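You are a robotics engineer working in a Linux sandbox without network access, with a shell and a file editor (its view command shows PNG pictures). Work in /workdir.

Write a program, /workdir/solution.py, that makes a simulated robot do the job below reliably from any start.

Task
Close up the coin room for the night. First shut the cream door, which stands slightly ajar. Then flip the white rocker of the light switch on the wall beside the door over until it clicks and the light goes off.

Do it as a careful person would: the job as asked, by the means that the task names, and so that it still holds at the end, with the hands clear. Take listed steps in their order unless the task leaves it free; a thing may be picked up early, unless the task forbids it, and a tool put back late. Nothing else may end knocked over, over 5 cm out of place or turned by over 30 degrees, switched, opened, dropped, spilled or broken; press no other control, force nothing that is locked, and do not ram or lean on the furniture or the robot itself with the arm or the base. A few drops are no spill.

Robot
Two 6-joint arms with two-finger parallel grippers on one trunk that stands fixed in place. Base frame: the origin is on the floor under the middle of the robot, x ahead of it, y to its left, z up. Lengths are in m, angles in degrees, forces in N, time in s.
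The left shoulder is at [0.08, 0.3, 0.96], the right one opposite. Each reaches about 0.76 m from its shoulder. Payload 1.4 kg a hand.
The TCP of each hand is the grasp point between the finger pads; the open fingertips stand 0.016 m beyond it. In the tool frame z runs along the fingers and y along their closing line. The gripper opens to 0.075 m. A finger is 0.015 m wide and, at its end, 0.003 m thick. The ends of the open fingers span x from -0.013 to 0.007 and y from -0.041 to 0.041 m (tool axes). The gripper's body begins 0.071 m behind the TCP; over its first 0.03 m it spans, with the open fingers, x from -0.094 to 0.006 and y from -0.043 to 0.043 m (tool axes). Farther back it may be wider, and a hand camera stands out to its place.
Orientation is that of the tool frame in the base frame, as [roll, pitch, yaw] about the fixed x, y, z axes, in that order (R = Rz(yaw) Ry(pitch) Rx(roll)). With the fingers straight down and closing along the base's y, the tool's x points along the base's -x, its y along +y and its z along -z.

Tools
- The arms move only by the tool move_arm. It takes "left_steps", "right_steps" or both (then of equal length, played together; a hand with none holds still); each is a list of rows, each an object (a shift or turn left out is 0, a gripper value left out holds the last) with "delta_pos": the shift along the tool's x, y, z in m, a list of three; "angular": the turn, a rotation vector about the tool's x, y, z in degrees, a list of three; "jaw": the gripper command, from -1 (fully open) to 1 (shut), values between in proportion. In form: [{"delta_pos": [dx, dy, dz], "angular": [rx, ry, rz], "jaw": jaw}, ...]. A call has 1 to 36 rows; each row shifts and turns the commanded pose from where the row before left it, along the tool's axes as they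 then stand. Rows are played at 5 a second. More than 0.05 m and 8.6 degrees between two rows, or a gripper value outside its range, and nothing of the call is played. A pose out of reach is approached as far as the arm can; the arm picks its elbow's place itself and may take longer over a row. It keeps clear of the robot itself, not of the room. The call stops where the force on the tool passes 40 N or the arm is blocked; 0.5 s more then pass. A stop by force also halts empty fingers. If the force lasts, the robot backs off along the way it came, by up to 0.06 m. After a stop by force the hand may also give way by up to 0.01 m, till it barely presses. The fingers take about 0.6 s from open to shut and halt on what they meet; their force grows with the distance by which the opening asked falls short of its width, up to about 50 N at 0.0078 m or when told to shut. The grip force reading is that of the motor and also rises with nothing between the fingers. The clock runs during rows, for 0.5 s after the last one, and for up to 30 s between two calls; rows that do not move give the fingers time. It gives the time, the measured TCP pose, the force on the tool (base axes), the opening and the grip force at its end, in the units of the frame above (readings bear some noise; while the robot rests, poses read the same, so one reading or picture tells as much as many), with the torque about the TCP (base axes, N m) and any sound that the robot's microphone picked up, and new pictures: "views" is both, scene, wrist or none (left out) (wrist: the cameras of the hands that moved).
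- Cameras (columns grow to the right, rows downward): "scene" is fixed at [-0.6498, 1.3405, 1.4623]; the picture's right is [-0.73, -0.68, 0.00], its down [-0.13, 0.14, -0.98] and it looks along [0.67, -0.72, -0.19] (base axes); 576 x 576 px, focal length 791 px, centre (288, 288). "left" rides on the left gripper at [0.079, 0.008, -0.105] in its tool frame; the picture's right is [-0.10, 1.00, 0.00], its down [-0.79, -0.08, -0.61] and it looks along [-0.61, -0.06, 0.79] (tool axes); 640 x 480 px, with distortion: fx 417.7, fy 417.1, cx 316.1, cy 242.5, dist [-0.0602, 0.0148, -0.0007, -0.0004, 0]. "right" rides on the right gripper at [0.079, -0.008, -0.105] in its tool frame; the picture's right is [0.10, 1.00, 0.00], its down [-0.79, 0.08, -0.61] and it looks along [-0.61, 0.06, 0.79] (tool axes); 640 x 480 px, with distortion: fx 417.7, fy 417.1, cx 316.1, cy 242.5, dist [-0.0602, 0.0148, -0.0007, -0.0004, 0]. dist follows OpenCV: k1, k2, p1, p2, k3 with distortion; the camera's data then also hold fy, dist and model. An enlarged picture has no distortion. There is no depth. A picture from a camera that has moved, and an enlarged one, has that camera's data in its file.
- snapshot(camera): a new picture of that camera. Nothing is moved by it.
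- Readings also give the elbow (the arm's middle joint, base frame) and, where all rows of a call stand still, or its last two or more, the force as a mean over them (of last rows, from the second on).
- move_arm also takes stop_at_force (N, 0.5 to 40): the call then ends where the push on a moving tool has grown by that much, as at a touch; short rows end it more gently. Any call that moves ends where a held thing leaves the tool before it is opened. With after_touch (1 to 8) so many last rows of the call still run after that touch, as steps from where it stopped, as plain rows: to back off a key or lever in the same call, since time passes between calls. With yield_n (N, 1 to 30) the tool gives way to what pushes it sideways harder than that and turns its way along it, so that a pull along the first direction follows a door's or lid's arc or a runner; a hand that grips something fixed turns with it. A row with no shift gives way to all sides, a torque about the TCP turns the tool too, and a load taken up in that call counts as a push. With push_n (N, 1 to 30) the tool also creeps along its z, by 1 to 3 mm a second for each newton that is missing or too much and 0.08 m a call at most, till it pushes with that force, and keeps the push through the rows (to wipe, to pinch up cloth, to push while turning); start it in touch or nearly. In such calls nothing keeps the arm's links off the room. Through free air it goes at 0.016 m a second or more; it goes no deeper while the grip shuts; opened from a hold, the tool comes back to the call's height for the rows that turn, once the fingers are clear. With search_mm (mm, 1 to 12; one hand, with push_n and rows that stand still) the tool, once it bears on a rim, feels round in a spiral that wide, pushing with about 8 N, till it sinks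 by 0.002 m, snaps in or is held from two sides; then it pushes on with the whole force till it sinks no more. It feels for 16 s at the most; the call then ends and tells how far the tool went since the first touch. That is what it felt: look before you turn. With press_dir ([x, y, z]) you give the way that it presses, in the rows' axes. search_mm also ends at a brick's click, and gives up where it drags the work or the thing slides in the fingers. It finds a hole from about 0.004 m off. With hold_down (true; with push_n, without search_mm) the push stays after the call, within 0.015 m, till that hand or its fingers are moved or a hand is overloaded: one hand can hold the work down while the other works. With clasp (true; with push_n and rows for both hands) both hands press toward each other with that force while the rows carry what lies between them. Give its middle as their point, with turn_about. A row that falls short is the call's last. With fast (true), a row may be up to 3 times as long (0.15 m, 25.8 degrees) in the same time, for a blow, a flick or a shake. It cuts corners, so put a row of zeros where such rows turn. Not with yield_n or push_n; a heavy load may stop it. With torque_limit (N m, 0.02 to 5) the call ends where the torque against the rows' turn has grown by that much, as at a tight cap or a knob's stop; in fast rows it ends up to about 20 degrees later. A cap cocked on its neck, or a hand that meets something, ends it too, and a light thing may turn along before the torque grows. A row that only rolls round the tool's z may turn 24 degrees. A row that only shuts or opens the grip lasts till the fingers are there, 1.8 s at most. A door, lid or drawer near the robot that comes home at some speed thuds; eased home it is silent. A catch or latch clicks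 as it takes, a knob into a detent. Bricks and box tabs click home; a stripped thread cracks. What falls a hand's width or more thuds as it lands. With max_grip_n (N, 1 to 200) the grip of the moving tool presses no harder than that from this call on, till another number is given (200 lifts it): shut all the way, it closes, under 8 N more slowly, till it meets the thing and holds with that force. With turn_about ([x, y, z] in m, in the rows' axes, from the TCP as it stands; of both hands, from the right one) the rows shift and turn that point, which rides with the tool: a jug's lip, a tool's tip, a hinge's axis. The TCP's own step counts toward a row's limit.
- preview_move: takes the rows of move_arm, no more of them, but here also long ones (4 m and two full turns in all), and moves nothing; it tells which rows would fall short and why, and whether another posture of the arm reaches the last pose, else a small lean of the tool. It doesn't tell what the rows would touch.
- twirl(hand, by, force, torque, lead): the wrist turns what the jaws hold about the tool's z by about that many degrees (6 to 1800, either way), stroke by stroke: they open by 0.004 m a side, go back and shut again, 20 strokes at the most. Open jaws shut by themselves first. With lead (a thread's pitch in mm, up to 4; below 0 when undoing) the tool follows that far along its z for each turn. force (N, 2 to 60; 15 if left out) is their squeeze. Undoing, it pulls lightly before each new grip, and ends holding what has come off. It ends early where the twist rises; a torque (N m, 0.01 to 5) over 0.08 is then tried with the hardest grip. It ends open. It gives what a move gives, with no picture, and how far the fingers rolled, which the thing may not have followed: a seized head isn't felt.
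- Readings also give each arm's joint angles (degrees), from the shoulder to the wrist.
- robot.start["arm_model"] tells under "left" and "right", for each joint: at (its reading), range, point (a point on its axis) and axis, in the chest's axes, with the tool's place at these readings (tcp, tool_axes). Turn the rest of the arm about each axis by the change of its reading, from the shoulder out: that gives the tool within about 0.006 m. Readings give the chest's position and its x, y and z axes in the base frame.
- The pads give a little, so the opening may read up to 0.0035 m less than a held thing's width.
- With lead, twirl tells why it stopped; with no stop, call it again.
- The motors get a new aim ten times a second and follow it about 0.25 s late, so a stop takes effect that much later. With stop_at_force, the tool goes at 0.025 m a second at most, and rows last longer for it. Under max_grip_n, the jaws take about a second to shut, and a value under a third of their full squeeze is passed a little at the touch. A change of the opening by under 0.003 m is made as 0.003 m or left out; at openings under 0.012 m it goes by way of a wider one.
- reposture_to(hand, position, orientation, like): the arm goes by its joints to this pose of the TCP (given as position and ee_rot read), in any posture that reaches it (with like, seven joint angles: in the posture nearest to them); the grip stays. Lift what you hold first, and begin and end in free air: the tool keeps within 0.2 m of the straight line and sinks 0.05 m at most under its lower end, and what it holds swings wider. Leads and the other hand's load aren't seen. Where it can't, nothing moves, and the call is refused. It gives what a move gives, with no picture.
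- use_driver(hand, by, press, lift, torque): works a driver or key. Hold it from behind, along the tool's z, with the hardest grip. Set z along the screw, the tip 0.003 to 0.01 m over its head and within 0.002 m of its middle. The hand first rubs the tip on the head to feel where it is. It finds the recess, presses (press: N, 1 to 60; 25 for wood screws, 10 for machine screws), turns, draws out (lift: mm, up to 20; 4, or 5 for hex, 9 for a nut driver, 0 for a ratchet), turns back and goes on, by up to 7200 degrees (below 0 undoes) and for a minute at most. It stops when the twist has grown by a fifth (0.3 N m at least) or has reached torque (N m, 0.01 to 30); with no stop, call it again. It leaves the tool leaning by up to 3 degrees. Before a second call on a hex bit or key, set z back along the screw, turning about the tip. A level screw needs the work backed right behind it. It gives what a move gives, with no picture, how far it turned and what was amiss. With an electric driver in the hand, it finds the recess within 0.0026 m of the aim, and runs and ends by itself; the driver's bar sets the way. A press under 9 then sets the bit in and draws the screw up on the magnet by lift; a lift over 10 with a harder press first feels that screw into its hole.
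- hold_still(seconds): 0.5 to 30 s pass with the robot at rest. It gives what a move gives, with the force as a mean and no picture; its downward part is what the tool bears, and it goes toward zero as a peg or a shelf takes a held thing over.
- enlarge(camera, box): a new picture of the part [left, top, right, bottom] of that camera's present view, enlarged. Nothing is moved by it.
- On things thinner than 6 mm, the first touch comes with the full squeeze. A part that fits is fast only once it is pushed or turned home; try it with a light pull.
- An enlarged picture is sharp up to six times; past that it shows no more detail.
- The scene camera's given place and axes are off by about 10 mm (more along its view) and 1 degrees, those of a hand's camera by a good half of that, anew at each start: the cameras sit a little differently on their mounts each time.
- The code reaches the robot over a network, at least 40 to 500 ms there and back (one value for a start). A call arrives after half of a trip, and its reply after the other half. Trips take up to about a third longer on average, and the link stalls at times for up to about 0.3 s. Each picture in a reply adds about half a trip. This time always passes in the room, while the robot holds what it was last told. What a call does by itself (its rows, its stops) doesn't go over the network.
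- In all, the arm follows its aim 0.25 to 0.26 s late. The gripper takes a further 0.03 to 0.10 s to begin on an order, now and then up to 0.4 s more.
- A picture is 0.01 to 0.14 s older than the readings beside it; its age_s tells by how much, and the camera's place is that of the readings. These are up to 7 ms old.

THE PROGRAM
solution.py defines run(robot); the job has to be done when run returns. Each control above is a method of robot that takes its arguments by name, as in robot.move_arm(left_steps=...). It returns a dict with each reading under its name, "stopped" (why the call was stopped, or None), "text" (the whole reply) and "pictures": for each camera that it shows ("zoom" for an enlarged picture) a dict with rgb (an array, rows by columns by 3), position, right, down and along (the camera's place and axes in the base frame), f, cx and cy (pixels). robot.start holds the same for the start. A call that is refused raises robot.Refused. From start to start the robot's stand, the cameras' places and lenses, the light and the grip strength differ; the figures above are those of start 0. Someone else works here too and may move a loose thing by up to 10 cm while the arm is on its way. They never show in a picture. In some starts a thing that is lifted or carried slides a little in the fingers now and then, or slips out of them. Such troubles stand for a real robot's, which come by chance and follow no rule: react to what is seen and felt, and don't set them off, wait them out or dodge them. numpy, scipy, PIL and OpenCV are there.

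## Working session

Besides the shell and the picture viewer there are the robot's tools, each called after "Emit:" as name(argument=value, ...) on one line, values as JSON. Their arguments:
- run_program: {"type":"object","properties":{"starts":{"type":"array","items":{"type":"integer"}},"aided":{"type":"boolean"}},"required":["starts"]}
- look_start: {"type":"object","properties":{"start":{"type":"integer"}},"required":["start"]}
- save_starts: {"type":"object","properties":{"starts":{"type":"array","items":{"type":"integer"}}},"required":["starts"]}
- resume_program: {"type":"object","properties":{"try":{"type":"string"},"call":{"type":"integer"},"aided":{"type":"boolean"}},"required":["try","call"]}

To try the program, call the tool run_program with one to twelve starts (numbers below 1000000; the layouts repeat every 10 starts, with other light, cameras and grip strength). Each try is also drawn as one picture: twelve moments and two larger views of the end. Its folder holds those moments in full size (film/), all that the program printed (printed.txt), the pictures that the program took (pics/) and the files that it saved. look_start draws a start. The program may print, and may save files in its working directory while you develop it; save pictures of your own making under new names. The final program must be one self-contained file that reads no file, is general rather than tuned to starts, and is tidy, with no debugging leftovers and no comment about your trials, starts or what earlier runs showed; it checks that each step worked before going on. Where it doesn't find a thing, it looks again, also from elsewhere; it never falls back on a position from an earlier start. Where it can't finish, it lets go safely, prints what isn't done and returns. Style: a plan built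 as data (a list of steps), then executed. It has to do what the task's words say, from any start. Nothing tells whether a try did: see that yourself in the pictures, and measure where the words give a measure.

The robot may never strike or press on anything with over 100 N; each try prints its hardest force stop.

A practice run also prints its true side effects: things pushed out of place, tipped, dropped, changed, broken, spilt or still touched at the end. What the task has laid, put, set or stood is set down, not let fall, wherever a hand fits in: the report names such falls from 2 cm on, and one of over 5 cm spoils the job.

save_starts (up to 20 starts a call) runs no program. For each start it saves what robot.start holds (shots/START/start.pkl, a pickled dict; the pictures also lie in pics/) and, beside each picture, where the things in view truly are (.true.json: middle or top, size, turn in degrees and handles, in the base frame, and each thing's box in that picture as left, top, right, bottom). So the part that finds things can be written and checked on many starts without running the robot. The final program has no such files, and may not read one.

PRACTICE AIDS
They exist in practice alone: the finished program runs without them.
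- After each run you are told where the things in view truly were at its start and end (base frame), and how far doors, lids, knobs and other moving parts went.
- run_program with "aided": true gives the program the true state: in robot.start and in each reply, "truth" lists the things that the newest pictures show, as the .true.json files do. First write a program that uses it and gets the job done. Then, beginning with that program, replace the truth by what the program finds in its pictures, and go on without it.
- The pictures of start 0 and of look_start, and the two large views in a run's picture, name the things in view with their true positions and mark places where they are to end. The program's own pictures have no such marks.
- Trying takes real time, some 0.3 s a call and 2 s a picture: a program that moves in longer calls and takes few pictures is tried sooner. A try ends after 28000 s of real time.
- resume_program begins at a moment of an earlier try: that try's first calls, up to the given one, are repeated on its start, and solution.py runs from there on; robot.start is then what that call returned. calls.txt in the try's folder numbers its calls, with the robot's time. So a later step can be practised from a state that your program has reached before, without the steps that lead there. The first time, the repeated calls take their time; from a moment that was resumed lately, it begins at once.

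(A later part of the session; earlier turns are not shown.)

```bash
cd /workdir; cat runs/004_start1/printed.txt; ls runs/004_start1/pics/*.png; python3 -c "
from PIL import Image
import glob
fs=sorted(glob.glob('runs/004_start1/pics/*_left.png'))[1:]
W=Image.new('RGB',(1920,1920))
for k,n in enumerate(fs[:12]):
    W.paste(Image.open(n),((k%3)*640,(k//3)*480))
W.save('my/t.png')
"
```

```text
look cmd [0.36 0.28 1.06] err [-0.0001  0.0008  0.0013] rot [-0.3  0.4 -0. ] F [0.8, 2.7, 3.0] T [-0.04, 0.13, -0.04] w 0.0749 [7.0, 7.0, -0.0] [8.0, -52.9, 0.0, 159.4, -16.1, 98.0, 0.3]
look cmd [0.36 0.28 1.06] err [ 0.0004 -0.0003  0.0018] rot [-0.4 -0.1  0.1] F [-1.0, 0.1, 3.3] T [0.0, 0.09, 0.01] w 0.0749 [7.0, 7.0, -0.0] [18.7, -48.6, 0.0, 169.1, -30.6, 101.8, -89.6]
pre cmd [0.3856 0.2126 1.022 ] err [-0.0012  0.0015 -0.0006] rot [-0.7  0.1  0.1] F [-4.1, 3.2, 2.2] T [-0.03, 0.12, -0.02] w 0.0749 [7.0, 7.0, -0.0] [35.4, -14.6, 0.0, 168.5, -63.9, 118.5, -89.3]
pre cmd [0.4253 0.2078 1.022 ] err [-0.002   0.0011 -0.0027] rot [-0.5  0.3 -0. ] F [-3.4, 1.0, 1.1] T [-0.04, 0.03, 0.01] w 0.0749 [7.0, 7.0, -0.0] [30.7, -4.4, 0.0, 161.5, -66.9, 113.7, -89.4]
at cmd [0.468  0.2026 1.022 ] err [-0.0023  0.0003  0.0029] rot [-0.9 -0.6  0. ] F [-4.5, 1.4, 1.3] T [-0.05, -0.06, 0.04] w 0.0749 [7.0, 7.0, -0.0] [27.2, 3.9, 0.0, 152.7, -67.4, 110.2, -89.5]
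grip cmd [0.468  0.2026 1.022 ] err [-0.0006 -0.0006  0.0138] rot [-3.  -2.9 -0. ] F [-2.5, 0.7, 3.1] T [-0.33, 0.29, 0.16] w 0.0156 [6.9, 7.0, -0.0] [27.1, 3.9, 0.0, 152.0, -69.4, 110.2, -88.6]
turn cmd [0.468  0.2025 1.0159] err [ 0.     -0.0011  0.0175] rot [-1.  -3.2  0.1] F [-2.3, 0.7, 2.9] T [0.04, 0.17, -0.1] w 0.0156 [6.9, 7.0, 1.8] [27.2, 4.1, 0.0, 152.0, -69.6, 110.2, -85.6]
turn cmd [0.4679 0.2019 1.0099] err [ 0.0003 -0.0017  0.018 ] rot [-0.4 -3.2  0.1] F [-3.2, 1.8, 7.7] T [0.11, 0.59, -0.04] w 0.0156 [6.8, 7.0, 6.1] [27.3, 4.7, 0.0, 152.0, -70.2, 110.3, -81.2]
turn cmd [0.4678 0.2008 1.0039] err [ 0.0013 -0.0005  0.0188] rot [-0.3 -3.2  0.2] F [-0.3, -0.4, 4.8] T [0.25, -0.29, 0.11] w 0.0156 [6.8, 7.0, 10.9] [27.1, 5.2, 0.0, 152.0, -70.6, 110.3, -76.2]
turn cmd [0.4676 0.1992 0.9981] err [ 0.002  -0.0008  0.0187] rot [-0.1 -3.4  0.2] F [-0.1, 0.4, 4.4] T [0.19, 0.05, 0.08] w 0.0156 [6.7, 7.0, 15.7] [27.2, 6.2, 0.0, 152.0, -71.8, 110.4, -71.5]
turn cmd [0.4673 0.197  0.9924] err [ 0.0026 -0.0008  0.0186] rot [-0.  -3.3  0.2] F [-1.2, 0.3, 5.8] T [0.19, 0.24, 0.28] w 0.0156 [6.7, 7.0, 20.6] [27.3, 6.7, 0.0, 152.1, -72.2, 110.4, -66.5]
turn cmd [0.467  0.1944 0.987 ] err [ 0.0033 -0.0009  0.0188] rot [ 0.1 -3.3  0.1] F [-1.5, 1.0, 6.2] T [0.25, 0.21, 0.13] w 0.0156 [6.7, 7.0, 25.3] [27.4, 7.4, 0.0, 152.1, -73.1, 110.5, -61.8]
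turn cmd [0.4666 0.1913 0.9817] err [0.0035 0.0001 0.019 ] rot [ 0.2 -3.6  0.2] F [0.0, -0.8, 1.0] T [0.31, -0.38, 0.22] w 0.0156 [6.7, 7.0, 30.2] [27.5, 8.3, 0.0, 152.2, -74.4, 110.7, -57.0]
turn cmd [0.4662 0.1878 0.9768] err [ 0.0034 -0.0005  0.0193] rot [ 0.5 -3.4  0.1] F [0.0, -0.2, 3.4] T [0.28, -0.11, 0.08] w 0.0156 [6.7, 7.0, 34.8] [27.9, 8.7, 0.0, 152.2, -74.6, 110.9, -52.2]
push cmd [0.4776 0.1856 0.9768] err [0.001  0.0004 0.0188] rot [ 0.1 -3.5  0. ] F [-2.2, 1.5, 2.9] T [0.17, -0.25, -0.22] w 0.0156 [5.9, 7.0, 35.2] [27.7, 10.7, 0.0, 150.0, -74.5, 111.6, -51.9]
push cmd [0.4891 0.1836 0.9768] err [0.0017 0.0006 0.0185] rot [ 0.  -3.5  0.1] F [-2.3, 1.1, 1.6] T [0.2, -0.38, -0.27] w 0.0156 [4.8, 7.0, 35.4] [27.4, 12.9, 0.0, 146.9, -73.6, 112.5, -51.8]
push cmd [0.5006 0.1818 0.9768] err [0.0005 0.0002 0.0181] rot [-0.  -3.4  0.1] F [-4.8, 3.8, 2.5] T [0.19, -0.37, -0.36] w 0.0156 [3.9, 7.0, 35.5] [27.3, 14.8, 0.0, 144.2, -72.7, 113.3, -51.7]
push cmd [0.5121 0.1802 0.9768] err [0.0002 0.0009 0.0182] rot [-0.1 -3.4  0.1] F [-2.0, 1.1, 2.4] T [0.16, -0.16, -0.09] w 0.0156 [3.0, 7.0, 35.5] [26.9, 16.8, 0.0, 141.2, -71.8, 113.9, -51.7]
push cmd [0.5237 0.1788 0.9768] err [0.0008 0.0007 0.0181] rot [-0.1 -3.4  0.2] F [-2.9, 3.0, 3.4] T [0.1, -0.14, -0.22] w 0.0156 [1.9, 7.0, 35.6] [26.7, 18.9, 0.0, 137.9, -70.7, 114.8, -51.7]
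push cmd [0.5353 0.1776 0.9768] err [0.0005 0.0005 0.0179] rot [-0.  -3.2  0.2] F [-4.6, 2.9, 3.7] T [0.12, -0.02, -0.15] w 0.0156 [0.9, 7.0, 35.6] [26.4, 20.7, 0.0, 134.7, -69.0, 115.5, -51.5]
push cmd [0.5469 0.1766 0.9768] err [-0.0006  0.0011  0.0175] rot [ 0.  -3.1  0.1] F [-7.6, 3.3, 4.2] T [0.14, -0.17, -0.19] w 0.0156 [-0.0, 7.0, 35.6] [26.1, 22.5, 0.0, 131.9, -67.9, 116.2, -51.5]
      heard: click
push cmd [0.5585 0.1758 0.9768] err [-0.0109  0.0045  0.0164] rot [-0.2 -3.2  2. ] F [-20.5, 4.9, 5.6] T [0.03, 0.01, -0.37] w 0.0156 [-0.0, 7.0, 36.0] [26.7, 23.6, 0.0, 130.6, -67.8, 119.6, -51.5]
push cmd [0.5701 0.1752 0.9768] err [-0.0217  0.0068  0.0155] rot [-0.3 -2.9  4.8] F [-34.7, 4.4, 6.1] T [-0.04, 0.01, -0.43] w 0.0156 [-0.0, 7.0, 35.9] [27.7, 24.8, 0.0, 128.5, -66.8, 124.5, -51.4]
back cmd [0.57   0.1787 0.9817] err [-0.022   0.0059  0.0149] rot [-1.4 -3.4  5. ] F [-31.8, 4.2, 3.3] T [-0.15, -0.19, -0.41] w 0.0156 [-0.0, 7.0, 32.0] [27.6, 24.7, 0.0, 128.5, -67.2, 124.6, -55.6]
back cmd [0.5699 0.1819 0.987 ] err [-0.0218  0.0057  0.0144] rot [-1.6 -3.5  5.1] F [-31.3, 2.8, 4.7] T [-0.13, -0.12, -0.41] w 0.0156 [-0.0, 7.0, 27.3] [27.5, 24.5, 0.0, 128.4, -67.0, 124.6, -60.5]
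back cmd [0.5698 0.1845 0.9924] err [-0.0217  0.0057  0.0148] rot [-1.8 -3.6  5.3] F [-26.9, 0.8, 2.7] T [-0.22, -0.05, -0.54] w 0.0156 [-0.0, 7.0, 22.5] [27.5, 24.2, 0.0, 128.2, -66.7, 124.8, -65.4]
back cmd [0.5697 0.1867 0.9981] err [-0.0219  0.0056  0.0142] rot [-2.1 -3.8  5.4] F [-28.9, -0.1, 1.1] T [-0.21, -0.05, -0.42] w 0.0156 [-0.0, 7.0, 17.9] [27.4, 24.0, 0.0, 128.0, -66.5, 124.9, -70.1]
back cmd [0.5697 0.1883 1.0039] err [-0.022   0.005   0.0141] rot [-2.2 -3.7  5.2] F [-26.6, -0.4, 1.6] T [-0.16, 0.01, -0.31] w 0.0156 [-0.0, 7.0, 13.0] [27.3, 23.6, 0.0, 128.0, -65.9, 124.6, -75.0]
back cmd [0.5696 0.1895 1.0099] err [-0.0219  0.0052  0.014 ] rot [-2.3 -3.7  5.3] F [-24.5, -3.1, 0.9] T [-0.2, 0.06, -0.09] w 0.0156 [-0.0, 7.0, 8.2] [27.3, 23.1, 0.0, 127.8, -65.1, 124.6, -79.8]
back cmd [0.5696 0.1901 1.0159] err [-0.022   0.0053  0.0133] rot [-2.7 -3.9  5.2] F [-28.7, -0.6, 1.4] T [-0.19, 0.0, -0.34] w 0.0153 [-0.0, 7.0, 3.6] [27.3, 23.0, 0.0, 127.7, -65.2, 124.6, -84.5]
back cmd [0.5696 0.1902 1.022 ] err [-0.0218  0.005   0.0119] rot [-3.8 -3.7  5.1] F [-26.9, 0.6, -0.1] T [-0.46, -0.02, -0.2] w 0.0153 [-0.0, 7.0, -0.0] [27.3, 22.5, 0.0, 127.4, -64.1, 124.5, -88.2]
      heard: thud
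pull cmd [0.5646 0.19   1.022 ] err [-0.0172  0.0049  0.0121] rot [-3.8 -3.6  5.1] F [-18.9, -2.9, -1.4] T [-0.41, 0.02, -0.08] w 0.0153 [-0.0, 7.0, -0.0] [27.3, 22.4, 0.0, 127.5, -63.9, 124.5, -88.2]
pull cmd [0.5596 0.1898 1.022 ] err [-0.0126  0.0049  0.0122] rot [-3.8 -3.6  5. ] F [-11.7, -4.9, -1.4] T [-0.53, 0.23, 0.39] w 0.0153 [-0.0, 7.0, -0.0] [27.4, 22.2, 0.0, 127.5, -63.7, 124.5, -88.1]
pull cmd [0.5546 0.1896 1.022 ] err [-0.0078  0.0044  0.0126] rot [-3.7 -3.4  4.1] F [-5.9, -4.8, -0.2] T [-0.54, 0.33, 0.35] w 0.0153 [-0.0, 7.0, -0.0] [27.2, 21.7, 0.0, 128.0, -63.4, 123.3, -88.1]
pull cmd [0.5496 0.1894 1.022 ] err [-0.003   0.0038  0.0131] rot [-3.6 -3.2  2.9] F [0.3, -3.5, 0.7] T [-0.49, 0.31, 0.39] w 0.0153 [-0.0, 7.0, -0.0] [26.9, 21.2, 0.0, 128.6, -63.3, 121.9, -88.0]
pull cmd [0.5446 0.1893 1.022 ] err [0.0001 0.0034 0.0132] rot [-3.6 -3.1  2.2] F [3.5, -3.7, 1.1] T [-0.51, 0.33, 0.38] w 0.0153 [0.1, 7.0, -0.0] [26.9, 20.5, 0.0, 129.3, -63.2, 121.1, -88.0]
pull cmd [0.5396 0.1891 1.022 ] err [0.0046 0.0012 0.0132] rot [-3.6 -3.1  0.9] F [8.0, -2.6, 1.3] T [-0.41, 0.44, 0.42] w 0.0153 [0.1, 7.0, -0.0] [26.8, 20.2, 0.0, 129.9, -63.4, 119.8, -87.9]
pull cmd [0.5346 0.1889 1.022 ] err [0.0091 0.0009 0.0137] rot [-3.6 -3.   0.3] F [13.7, -3.3, 0.2] T [-0.5, 0.49, 0.45] w 0.0153 [0.1, 7.0, -0.0] [26.7, 19.8, 0.0, 130.3, -63.4, 119.1, -87.9]
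pull cmd [0.5296 0.1887 1.022 ] err [0.0134 0.0007 0.0142] rot [-3.5 -3.  -0.3] F [20.1, -2.8, 0.8] T [-0.5, 0.43, 0.46] w 0.0153 [0.2, 7.0, -0.0] [26.6, 19.5, 0.0, 130.6, -63.3, 118.3, -87.9]
pull cmd [0.5246 0.1885 1.022 ] err [0.018  0.0004 0.0145] rot [-3.5 -2.9 -1.1] F [27.1, -2.4, 0.3] T [-0.49, 0.38, 0.43] w 0.0153 [0.2, 7.0, -0.0] [26.5, 19.1, 0.0, 131.0, -63.3, 117.5, -87.9]
relax cmd [0.5426 0.1889 1.0365] err [ 0.0032  0.0009 -0.0002] rot [-3.4 -1.6 -1. ] F [-1.1, 2.0, -6.0] T [-0.5, -0.36, -0.49] w 0.0153 [0.0, 7.0, -0.0] [26.1, 18.6, 0.0, 130.1, -60.4, 117.2, -87.4]
open cmd [0.5426 0.1889 1.0365] err [ 0.0034  0.0018 -0.0011] rot [-3.8 -1.7 -0.9] F [-0.6, 0.3, 0.6] T [0.01, 0.0, -0.01] w 0.0749 [0.0, 7.0, -0.0] [26.0, 18.7, 0.0, 130.1, -60.6, 117.1, -87.0]
      left hand out of reach, approached as far as the arm can: row 1 (row 1: the arm can't take that pose from this posture; short by 0.0 m and 4.0 degrees)
away cmd [0.4661 0.1878 1.0354] err [-0.0009 -0.0015 -0.0032] rot [0.1 0.6 0.1] F [2.6, 0.4, 2.4] T [-0.01, 0.12, -0.01] w 0.0749 [0.0, 7.0, -0.0] [33.8, 6.6, 0.0, 146.5, -64.3, 125.0, -87.0]
away cmd [0.3861 0.1849 1.0354] err [-0.0014 -0.0017 -0.0044] rot [0.8 1.1 0. ] F [4.5, -2.7, -0.9] T [0.02, 0.12, -0.06] w 0.0749 [0.0, 7.0, -0.0] [45.8, -6.4, 0.0, 159.6, -64.0, 137.0, -87.5]
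runs/004_start1/pics/000_left.png
runs/004_start1/pics/000_right.png
runs/004_start1/pics/000_scene.png
runs/004_start1/pics/001_left.png
runs/004_start1/pics/002_left.png
runs/004_start1/pics/004_left.png
runs/004_start1/pics/004_scene.png
runs/004_start1/pics/005_left.png
runs/004_start1/pics/006_left.png
runs/004_start1/pics/007_left.png
runs/004_start1/pics/007_scene.png
runs/004_start1/pics/016_left.png
runs/004_start1/pics/027_left.png
runs/004_start1/pics/027_scene.png
runs/004_start1/pics/049_left.png
runs/004_start1/pics/050_left.png
runs/004_start1/pics/050_scene.png
runs/004_start1/pics/051_left.png
runs/004_start1/pics/051_scene.png
```

View /workdir/my/t.png

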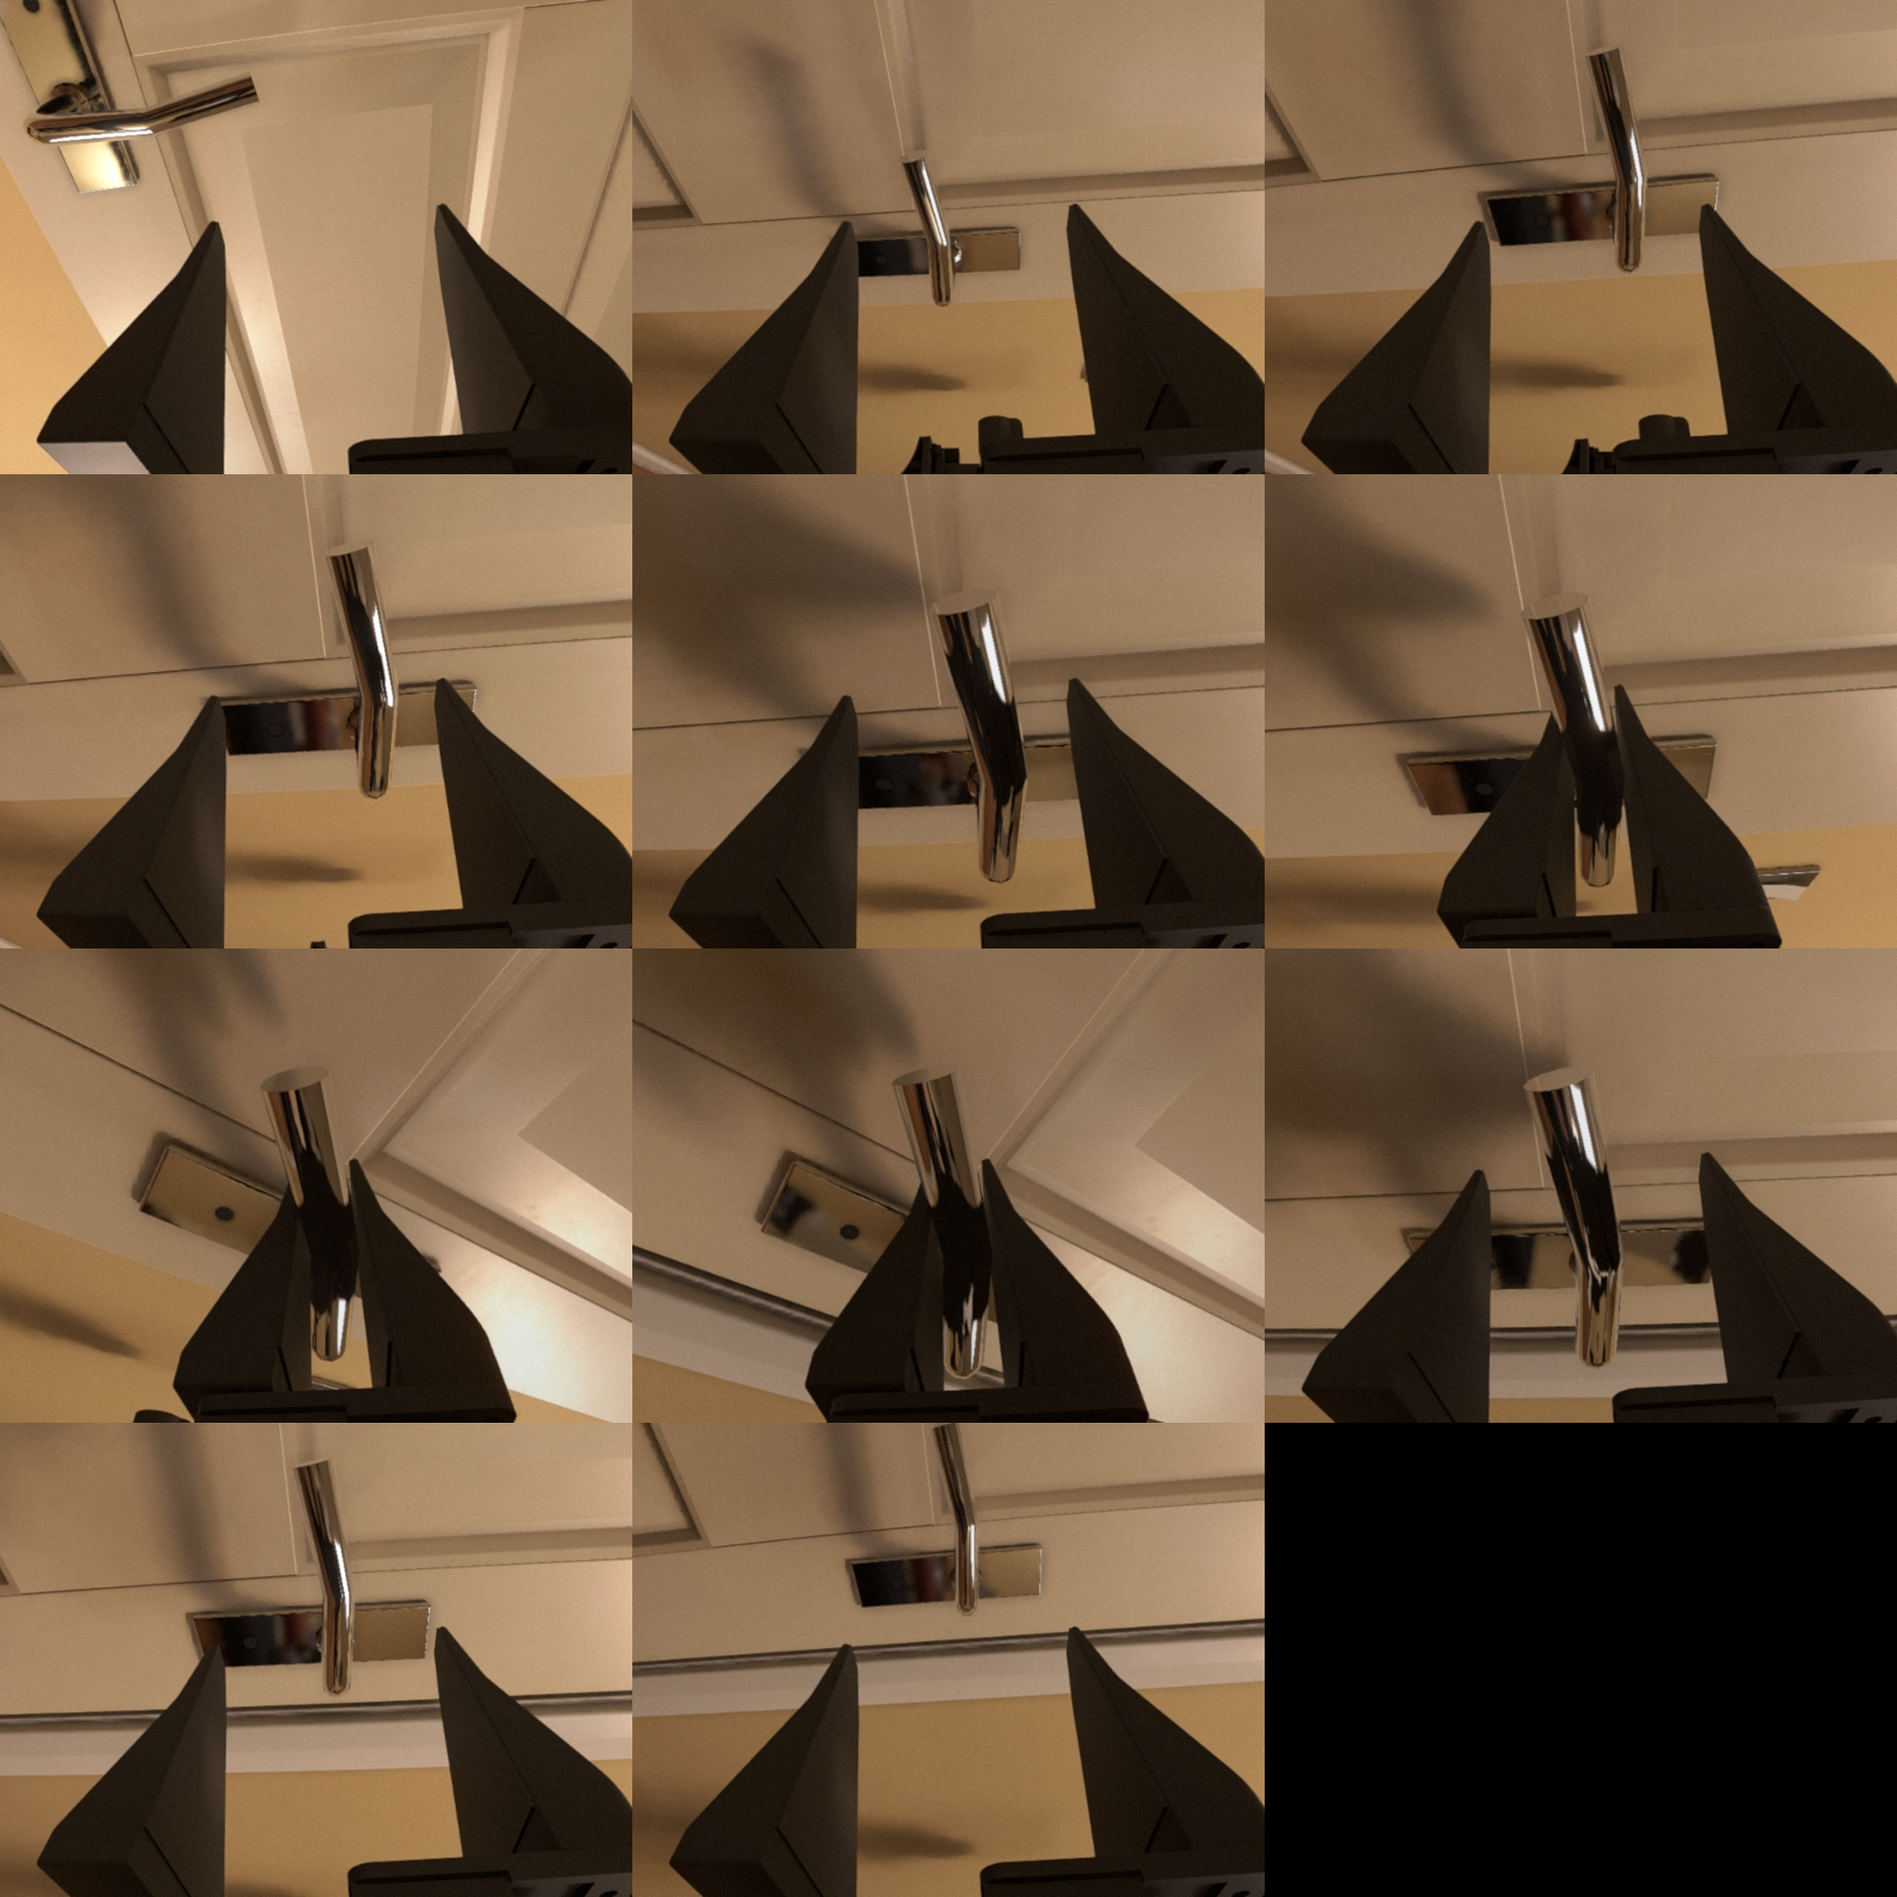

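View /workdir/runs/004_start1/film.png

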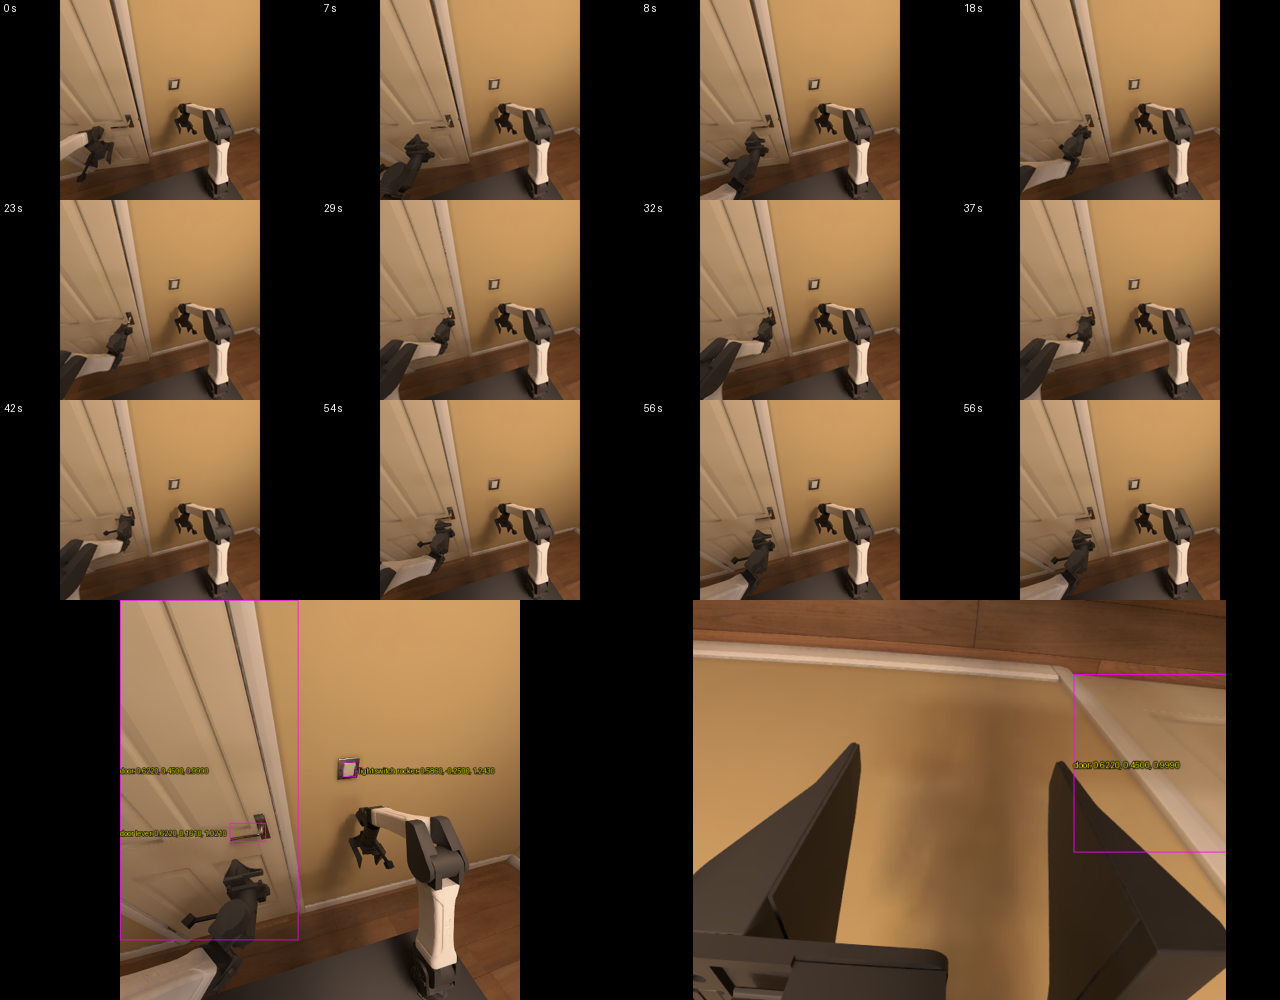

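```bash
cd /workdir; cat > my/kin.py <<'EOF'
import pickle,numpy as np
from scipy.spatial.transform import Rotation as Ro
from scipy.optimize import least_squares
np.set_printoptions(precision=3,suppress=True,linewidth=200)
M=pickle.load(open('/workdir/shots/0/start.pkl','rb'))['arm_model']
FWD=np.array([[0,0,1.],[0,1,0],[-1,0,0]])
def rot(a,deg): return Ro.from_rotvec(np.array(a,float)/np.linalg.norm(a)*np.radians(deg)).as_matrix()
def fk(h,q):
    m=M[h];R=np.eye(3);t=np.zeros(3);pts=[]
    for a,p,q0,qi in zip(m['axis'],m['point'],m['at'],q):
        pts.append(R@p+t+[0,0,.96])
        if np.linalg.norm(a)<.5: continue
        Q=rot(a,qi-q0);t=t+R@(np.array(p)-Q@p);R=R@Q
    return R@m['tcp']+t+[0,0,.96],R@np.array(m['tool_axes']).T,pts
def ik(h,p,R):
    idx=[0,1,3,4,5,6];rg=np.array(M[h]['range'])[idx]
    def full(x): q=np.zeros(7);q[idx]=x;return q
    def f(x):
        a,B,_=fk(h,full(x));return np.r_[(a-p)*1000,Ro.from_matrix(B@R.T).as_rotvec(degrees=True)*3]
    s=least_squares(f,[0,-10,130,-10,90,0],bounds=(rg[:,0],rg[:,1]))
    return s.x.round(0),round(np.linalg.norm(s.fun),1),fk(h,full(s.x))[2][3]
def ori(yaw,pitch,roll): return rot([0,0,1],yaw)@rot([0,1,0],pitch)@rot([1,0,0],roll)@FWD
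if __name__=='__main__':
    for h,p,o in [('left',(.36,.28,1.06),(-7,0,90)),('left',(.34,.28,1.06),(0,10,90)),('left',(.32,.28,1.02),(0,15,90)),('left',(.32,.28,1.10),(0,15,90)),('left',(.32,.28,.97),(0,15,90)),('left',(.32,.28,1.0),(0,20,90)),('left',(.36,.2,1.04),(0,10,90)),('left',(.36,.2,1.02),(0,0,90)),('left',(.40,.2,1.02),(0,0,90)),('left',(.465,.2,1.02),(0,10,90)),('left',(.465,.19,.975),(0,0,50)),('left',(.6,.22,.975),(0,0,50)),
      ('right',(.34,-.3,1.2),(0,0,-90)),('right',(.34,-.3,1.2),(-15,0,-90)),('right',(.34,-.3,1.2),(-30,0,-90)),('right',(.34,-.3,1.12),(-15,0,-90)),('right',(.34,-.3,1.28),(-15,0,-90)),('right',(.63,-.2,1.265),(0,0,-90)),('right',(.63,-.2,1.265),(0,0,90)),('right',(.67,-.15,1.3),(0,0,90))]:
        print(h,p,o,*ik(h,np.array(p),ori(*o)))
EOF
python3 my/kin.py
```

```text
left (0.36, 0.28, 1.06) (-7, 0, 90) [ 19. -49. 170. -31. 102. -90.] 0.0 [-0.109  0.357  1.134]
left (0.34, 0.28, 1.06) (0, 10, 90) [ 29. -53. 160.  -6. 118. -85.] 0.0 [-0.108  0.392  1.118]
left (0.32, 0.28, 1.02) (0, 15, 90) [ 33. -58. 165.   1. 122. -81.] 0.0 [-0.112  0.411  1.099]
left (0.32, 0.28, 1.1) (0, 15, 90) [ 33. -56. 146.  17. 122. -81.] 0.0 [-0.107  0.407  1.109]
left (0.32, 0.28, 0.97) (0, 15, 90) [ 33. -53. 175. -14. 122. -80.] 2.5 [-0.099  0.403  1.121]
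left (0.32, 0.28, 1.0) (0, 20, 90) [ 32. -55. 165.   4. 120. -78.] 0.0 [-0.108  0.404  1.11 ]
left (0.36, 0.2, 1.04) (0, 10, 90) [ 47. -27. 156. -24. 136. -80.] 0.0 [-0.01   0.374  1.194]
left (0.36, 0.2, 1.02) (0, 0, 90) [ 47. -12. 167. -66. 137. -90.] 0.0 [0.038 0.324 1.219]
left (0.4, 0.2, 1.02) (0, 0, 90) [ 40.  -4. 161. -68. 130. -90.] 0.0 [0.062 0.298 1.223]
left (0.465, 0.2, 1.02) (0, 10, 90) [ 31.  -1. 145. -42. 120. -84.] 0.0 [0.072 0.293 1.224]
left (0.465, 0.19, 0.975) (0, 0, 50) [ 31.  12. 151. -72. 121. -50.] 0.0 [0.123 0.262 1.219]
left (0.6, 0.22, 0.975) (0, 0, 50) [ 17.  29. 123. -62. 107. -50.] 0.0 [0.202 0.257 1.191]
right (0.34, -0.3, 1.2) (0, 0, -90) [ 21. -53. 138.   5. 111. -90.] 0.0 [-0.118 -0.369  1.119]
right (0.34, -0.3, 1.2) (-15, 0, -90) [ 33. -44. 136.  -2. 138. -90.] 0.0 [-0.078 -0.39   1.149]
right (0.34, -0.3, 1.2) (-30, 0, -90) [ 38. -34. 133.  -9. 158. -90.] 0.0 [-0.04  -0.377  1.18 ]
right (0.34, -0.3, 1.12) (-15, 0, -90) [ 33. -46. 155. -19. 138. -90.] 0.0 [-0.081 -0.392  1.144]
right (0.34, -0.3, 1.28) (-15, 0, -90) [ 33. -38. 115.  13. 138. -90.] 0.0 [-0.06  -0.379  1.167]
right (0.63, -0.2, 1.265) (0, 0, -90) [ 20.  20.  71.  -1. 110. -90.] 0.0 [ 0.162 -0.263  1.209]
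right (0.63, -0.2, 1.265) (0, 0, 90) [ 8. 15. 78. -2. 98. 90.] 0.0 [ 0.145 -0.288  1.216]
right (0.67, -0.15, 1.3) (0, 0, 90) [ 13.  31.  45.  13. 103.  90.] 0.0 [ 0.213 -0.263  1.185]
```

```bash
cd /workdir; cat > solution.py <<'EOF'
import numpy as np, pickle
from scipy.spatial.transform import Rotation as Ro
np.set_printoptions(precision=4,suppress=True,linewidth=200)
FWD=np.array([[0,0,1.],[0,1,0],[-1,0,0]])
def rot(a,deg): return Ro.from_rotvec(np.array(a,float)/np.linalg.norm(a)*np.radians(deg)).as_matrix()
def ori(yaw,pitch,roll): return rot([0,0,1],yaw)@rot([0,1,0],pitch)@rot([1,0,0],roll)@FWD
def run(robot):
    LOG=[('start',robot.start)]
    T={t['name']:t for t in robot.start['truth']}
    hd=np.array(T['door lever']['handles'][0]);sw=np.array(T['light switch rocker']['pivot'])
    cur={h:(np.array(robot.start[h+'_position']),Ro.from_euler('xyz',robot.start[h+'_ee_rot'],degrees=True).as_matrix()) for h in('left','right')}
    def go(tag,left,right,views='wrist'):
        goal={'left':left,'right':right};n=1
        for h in goal:
            n=max(n,int(np.ceil(np.linalg.norm(goal[h][0]-cur[h][0])/.025)),int(np.ceil(Ro.from_matrix(cur[h][1].T@goal[h][1]).magnitude()/np.radians(7))))
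        kw={}
        for h in goal:
            p0,Rc=cur[h];p,R=goal[h];p=np.array(p);rv=Ro.from_matrix(Rc.T@R).as_rotvec();rows=[]
            for i in range(n):
                rows.append({'delta_pos':(Rc.T@(p-p0)/n).tolist(),'angular':(np.degrees(rv)/n).tolist()});Rc=Rc@Ro.from_rotvec(rv/n).as_matrix()
            kw[h+'_steps']=rows+[{}];cur[h]=(p,R)
        r=robot.move_arm(views=views,**kw)
        print(tag,[np.array(r[h+'_position'])-cur[h][0] for h in goal],[l for l in r['text'].split('\n') if any(k in l for k in('heard','stopped','reach','short'))])
        LOG.append((tag,r))
    GL=ori(0,10,90);GR=ori(0,0,-90)
    go('up',([.31,.3,1.05],ori(0,35,0)),([.33,-.3,1.07],ori(0,35,0)),'none')
    go('S',([.32,.3,1.12],GL),([.32,-.3,1.16],GR),'both')
    go('A',(hd+[-.11,0,.07],GL),(sw+[-.2,-.0,.05],GR))
    go('B',(hd+[-.11,0,-.01],GL),(sw+[-.2,-.0,-.05],GR))
    go('C',(hd+[-.07,0,.01],GL),(sw+[-.11,0,.02],GR))
    go('D',(hd+[-.04,0,.0],GL),(sw+[-.055,0,.02],GR))
    pickle.dump(LOG,open('log.pkl','wb'))
EOF
```

```text
(no output)
```

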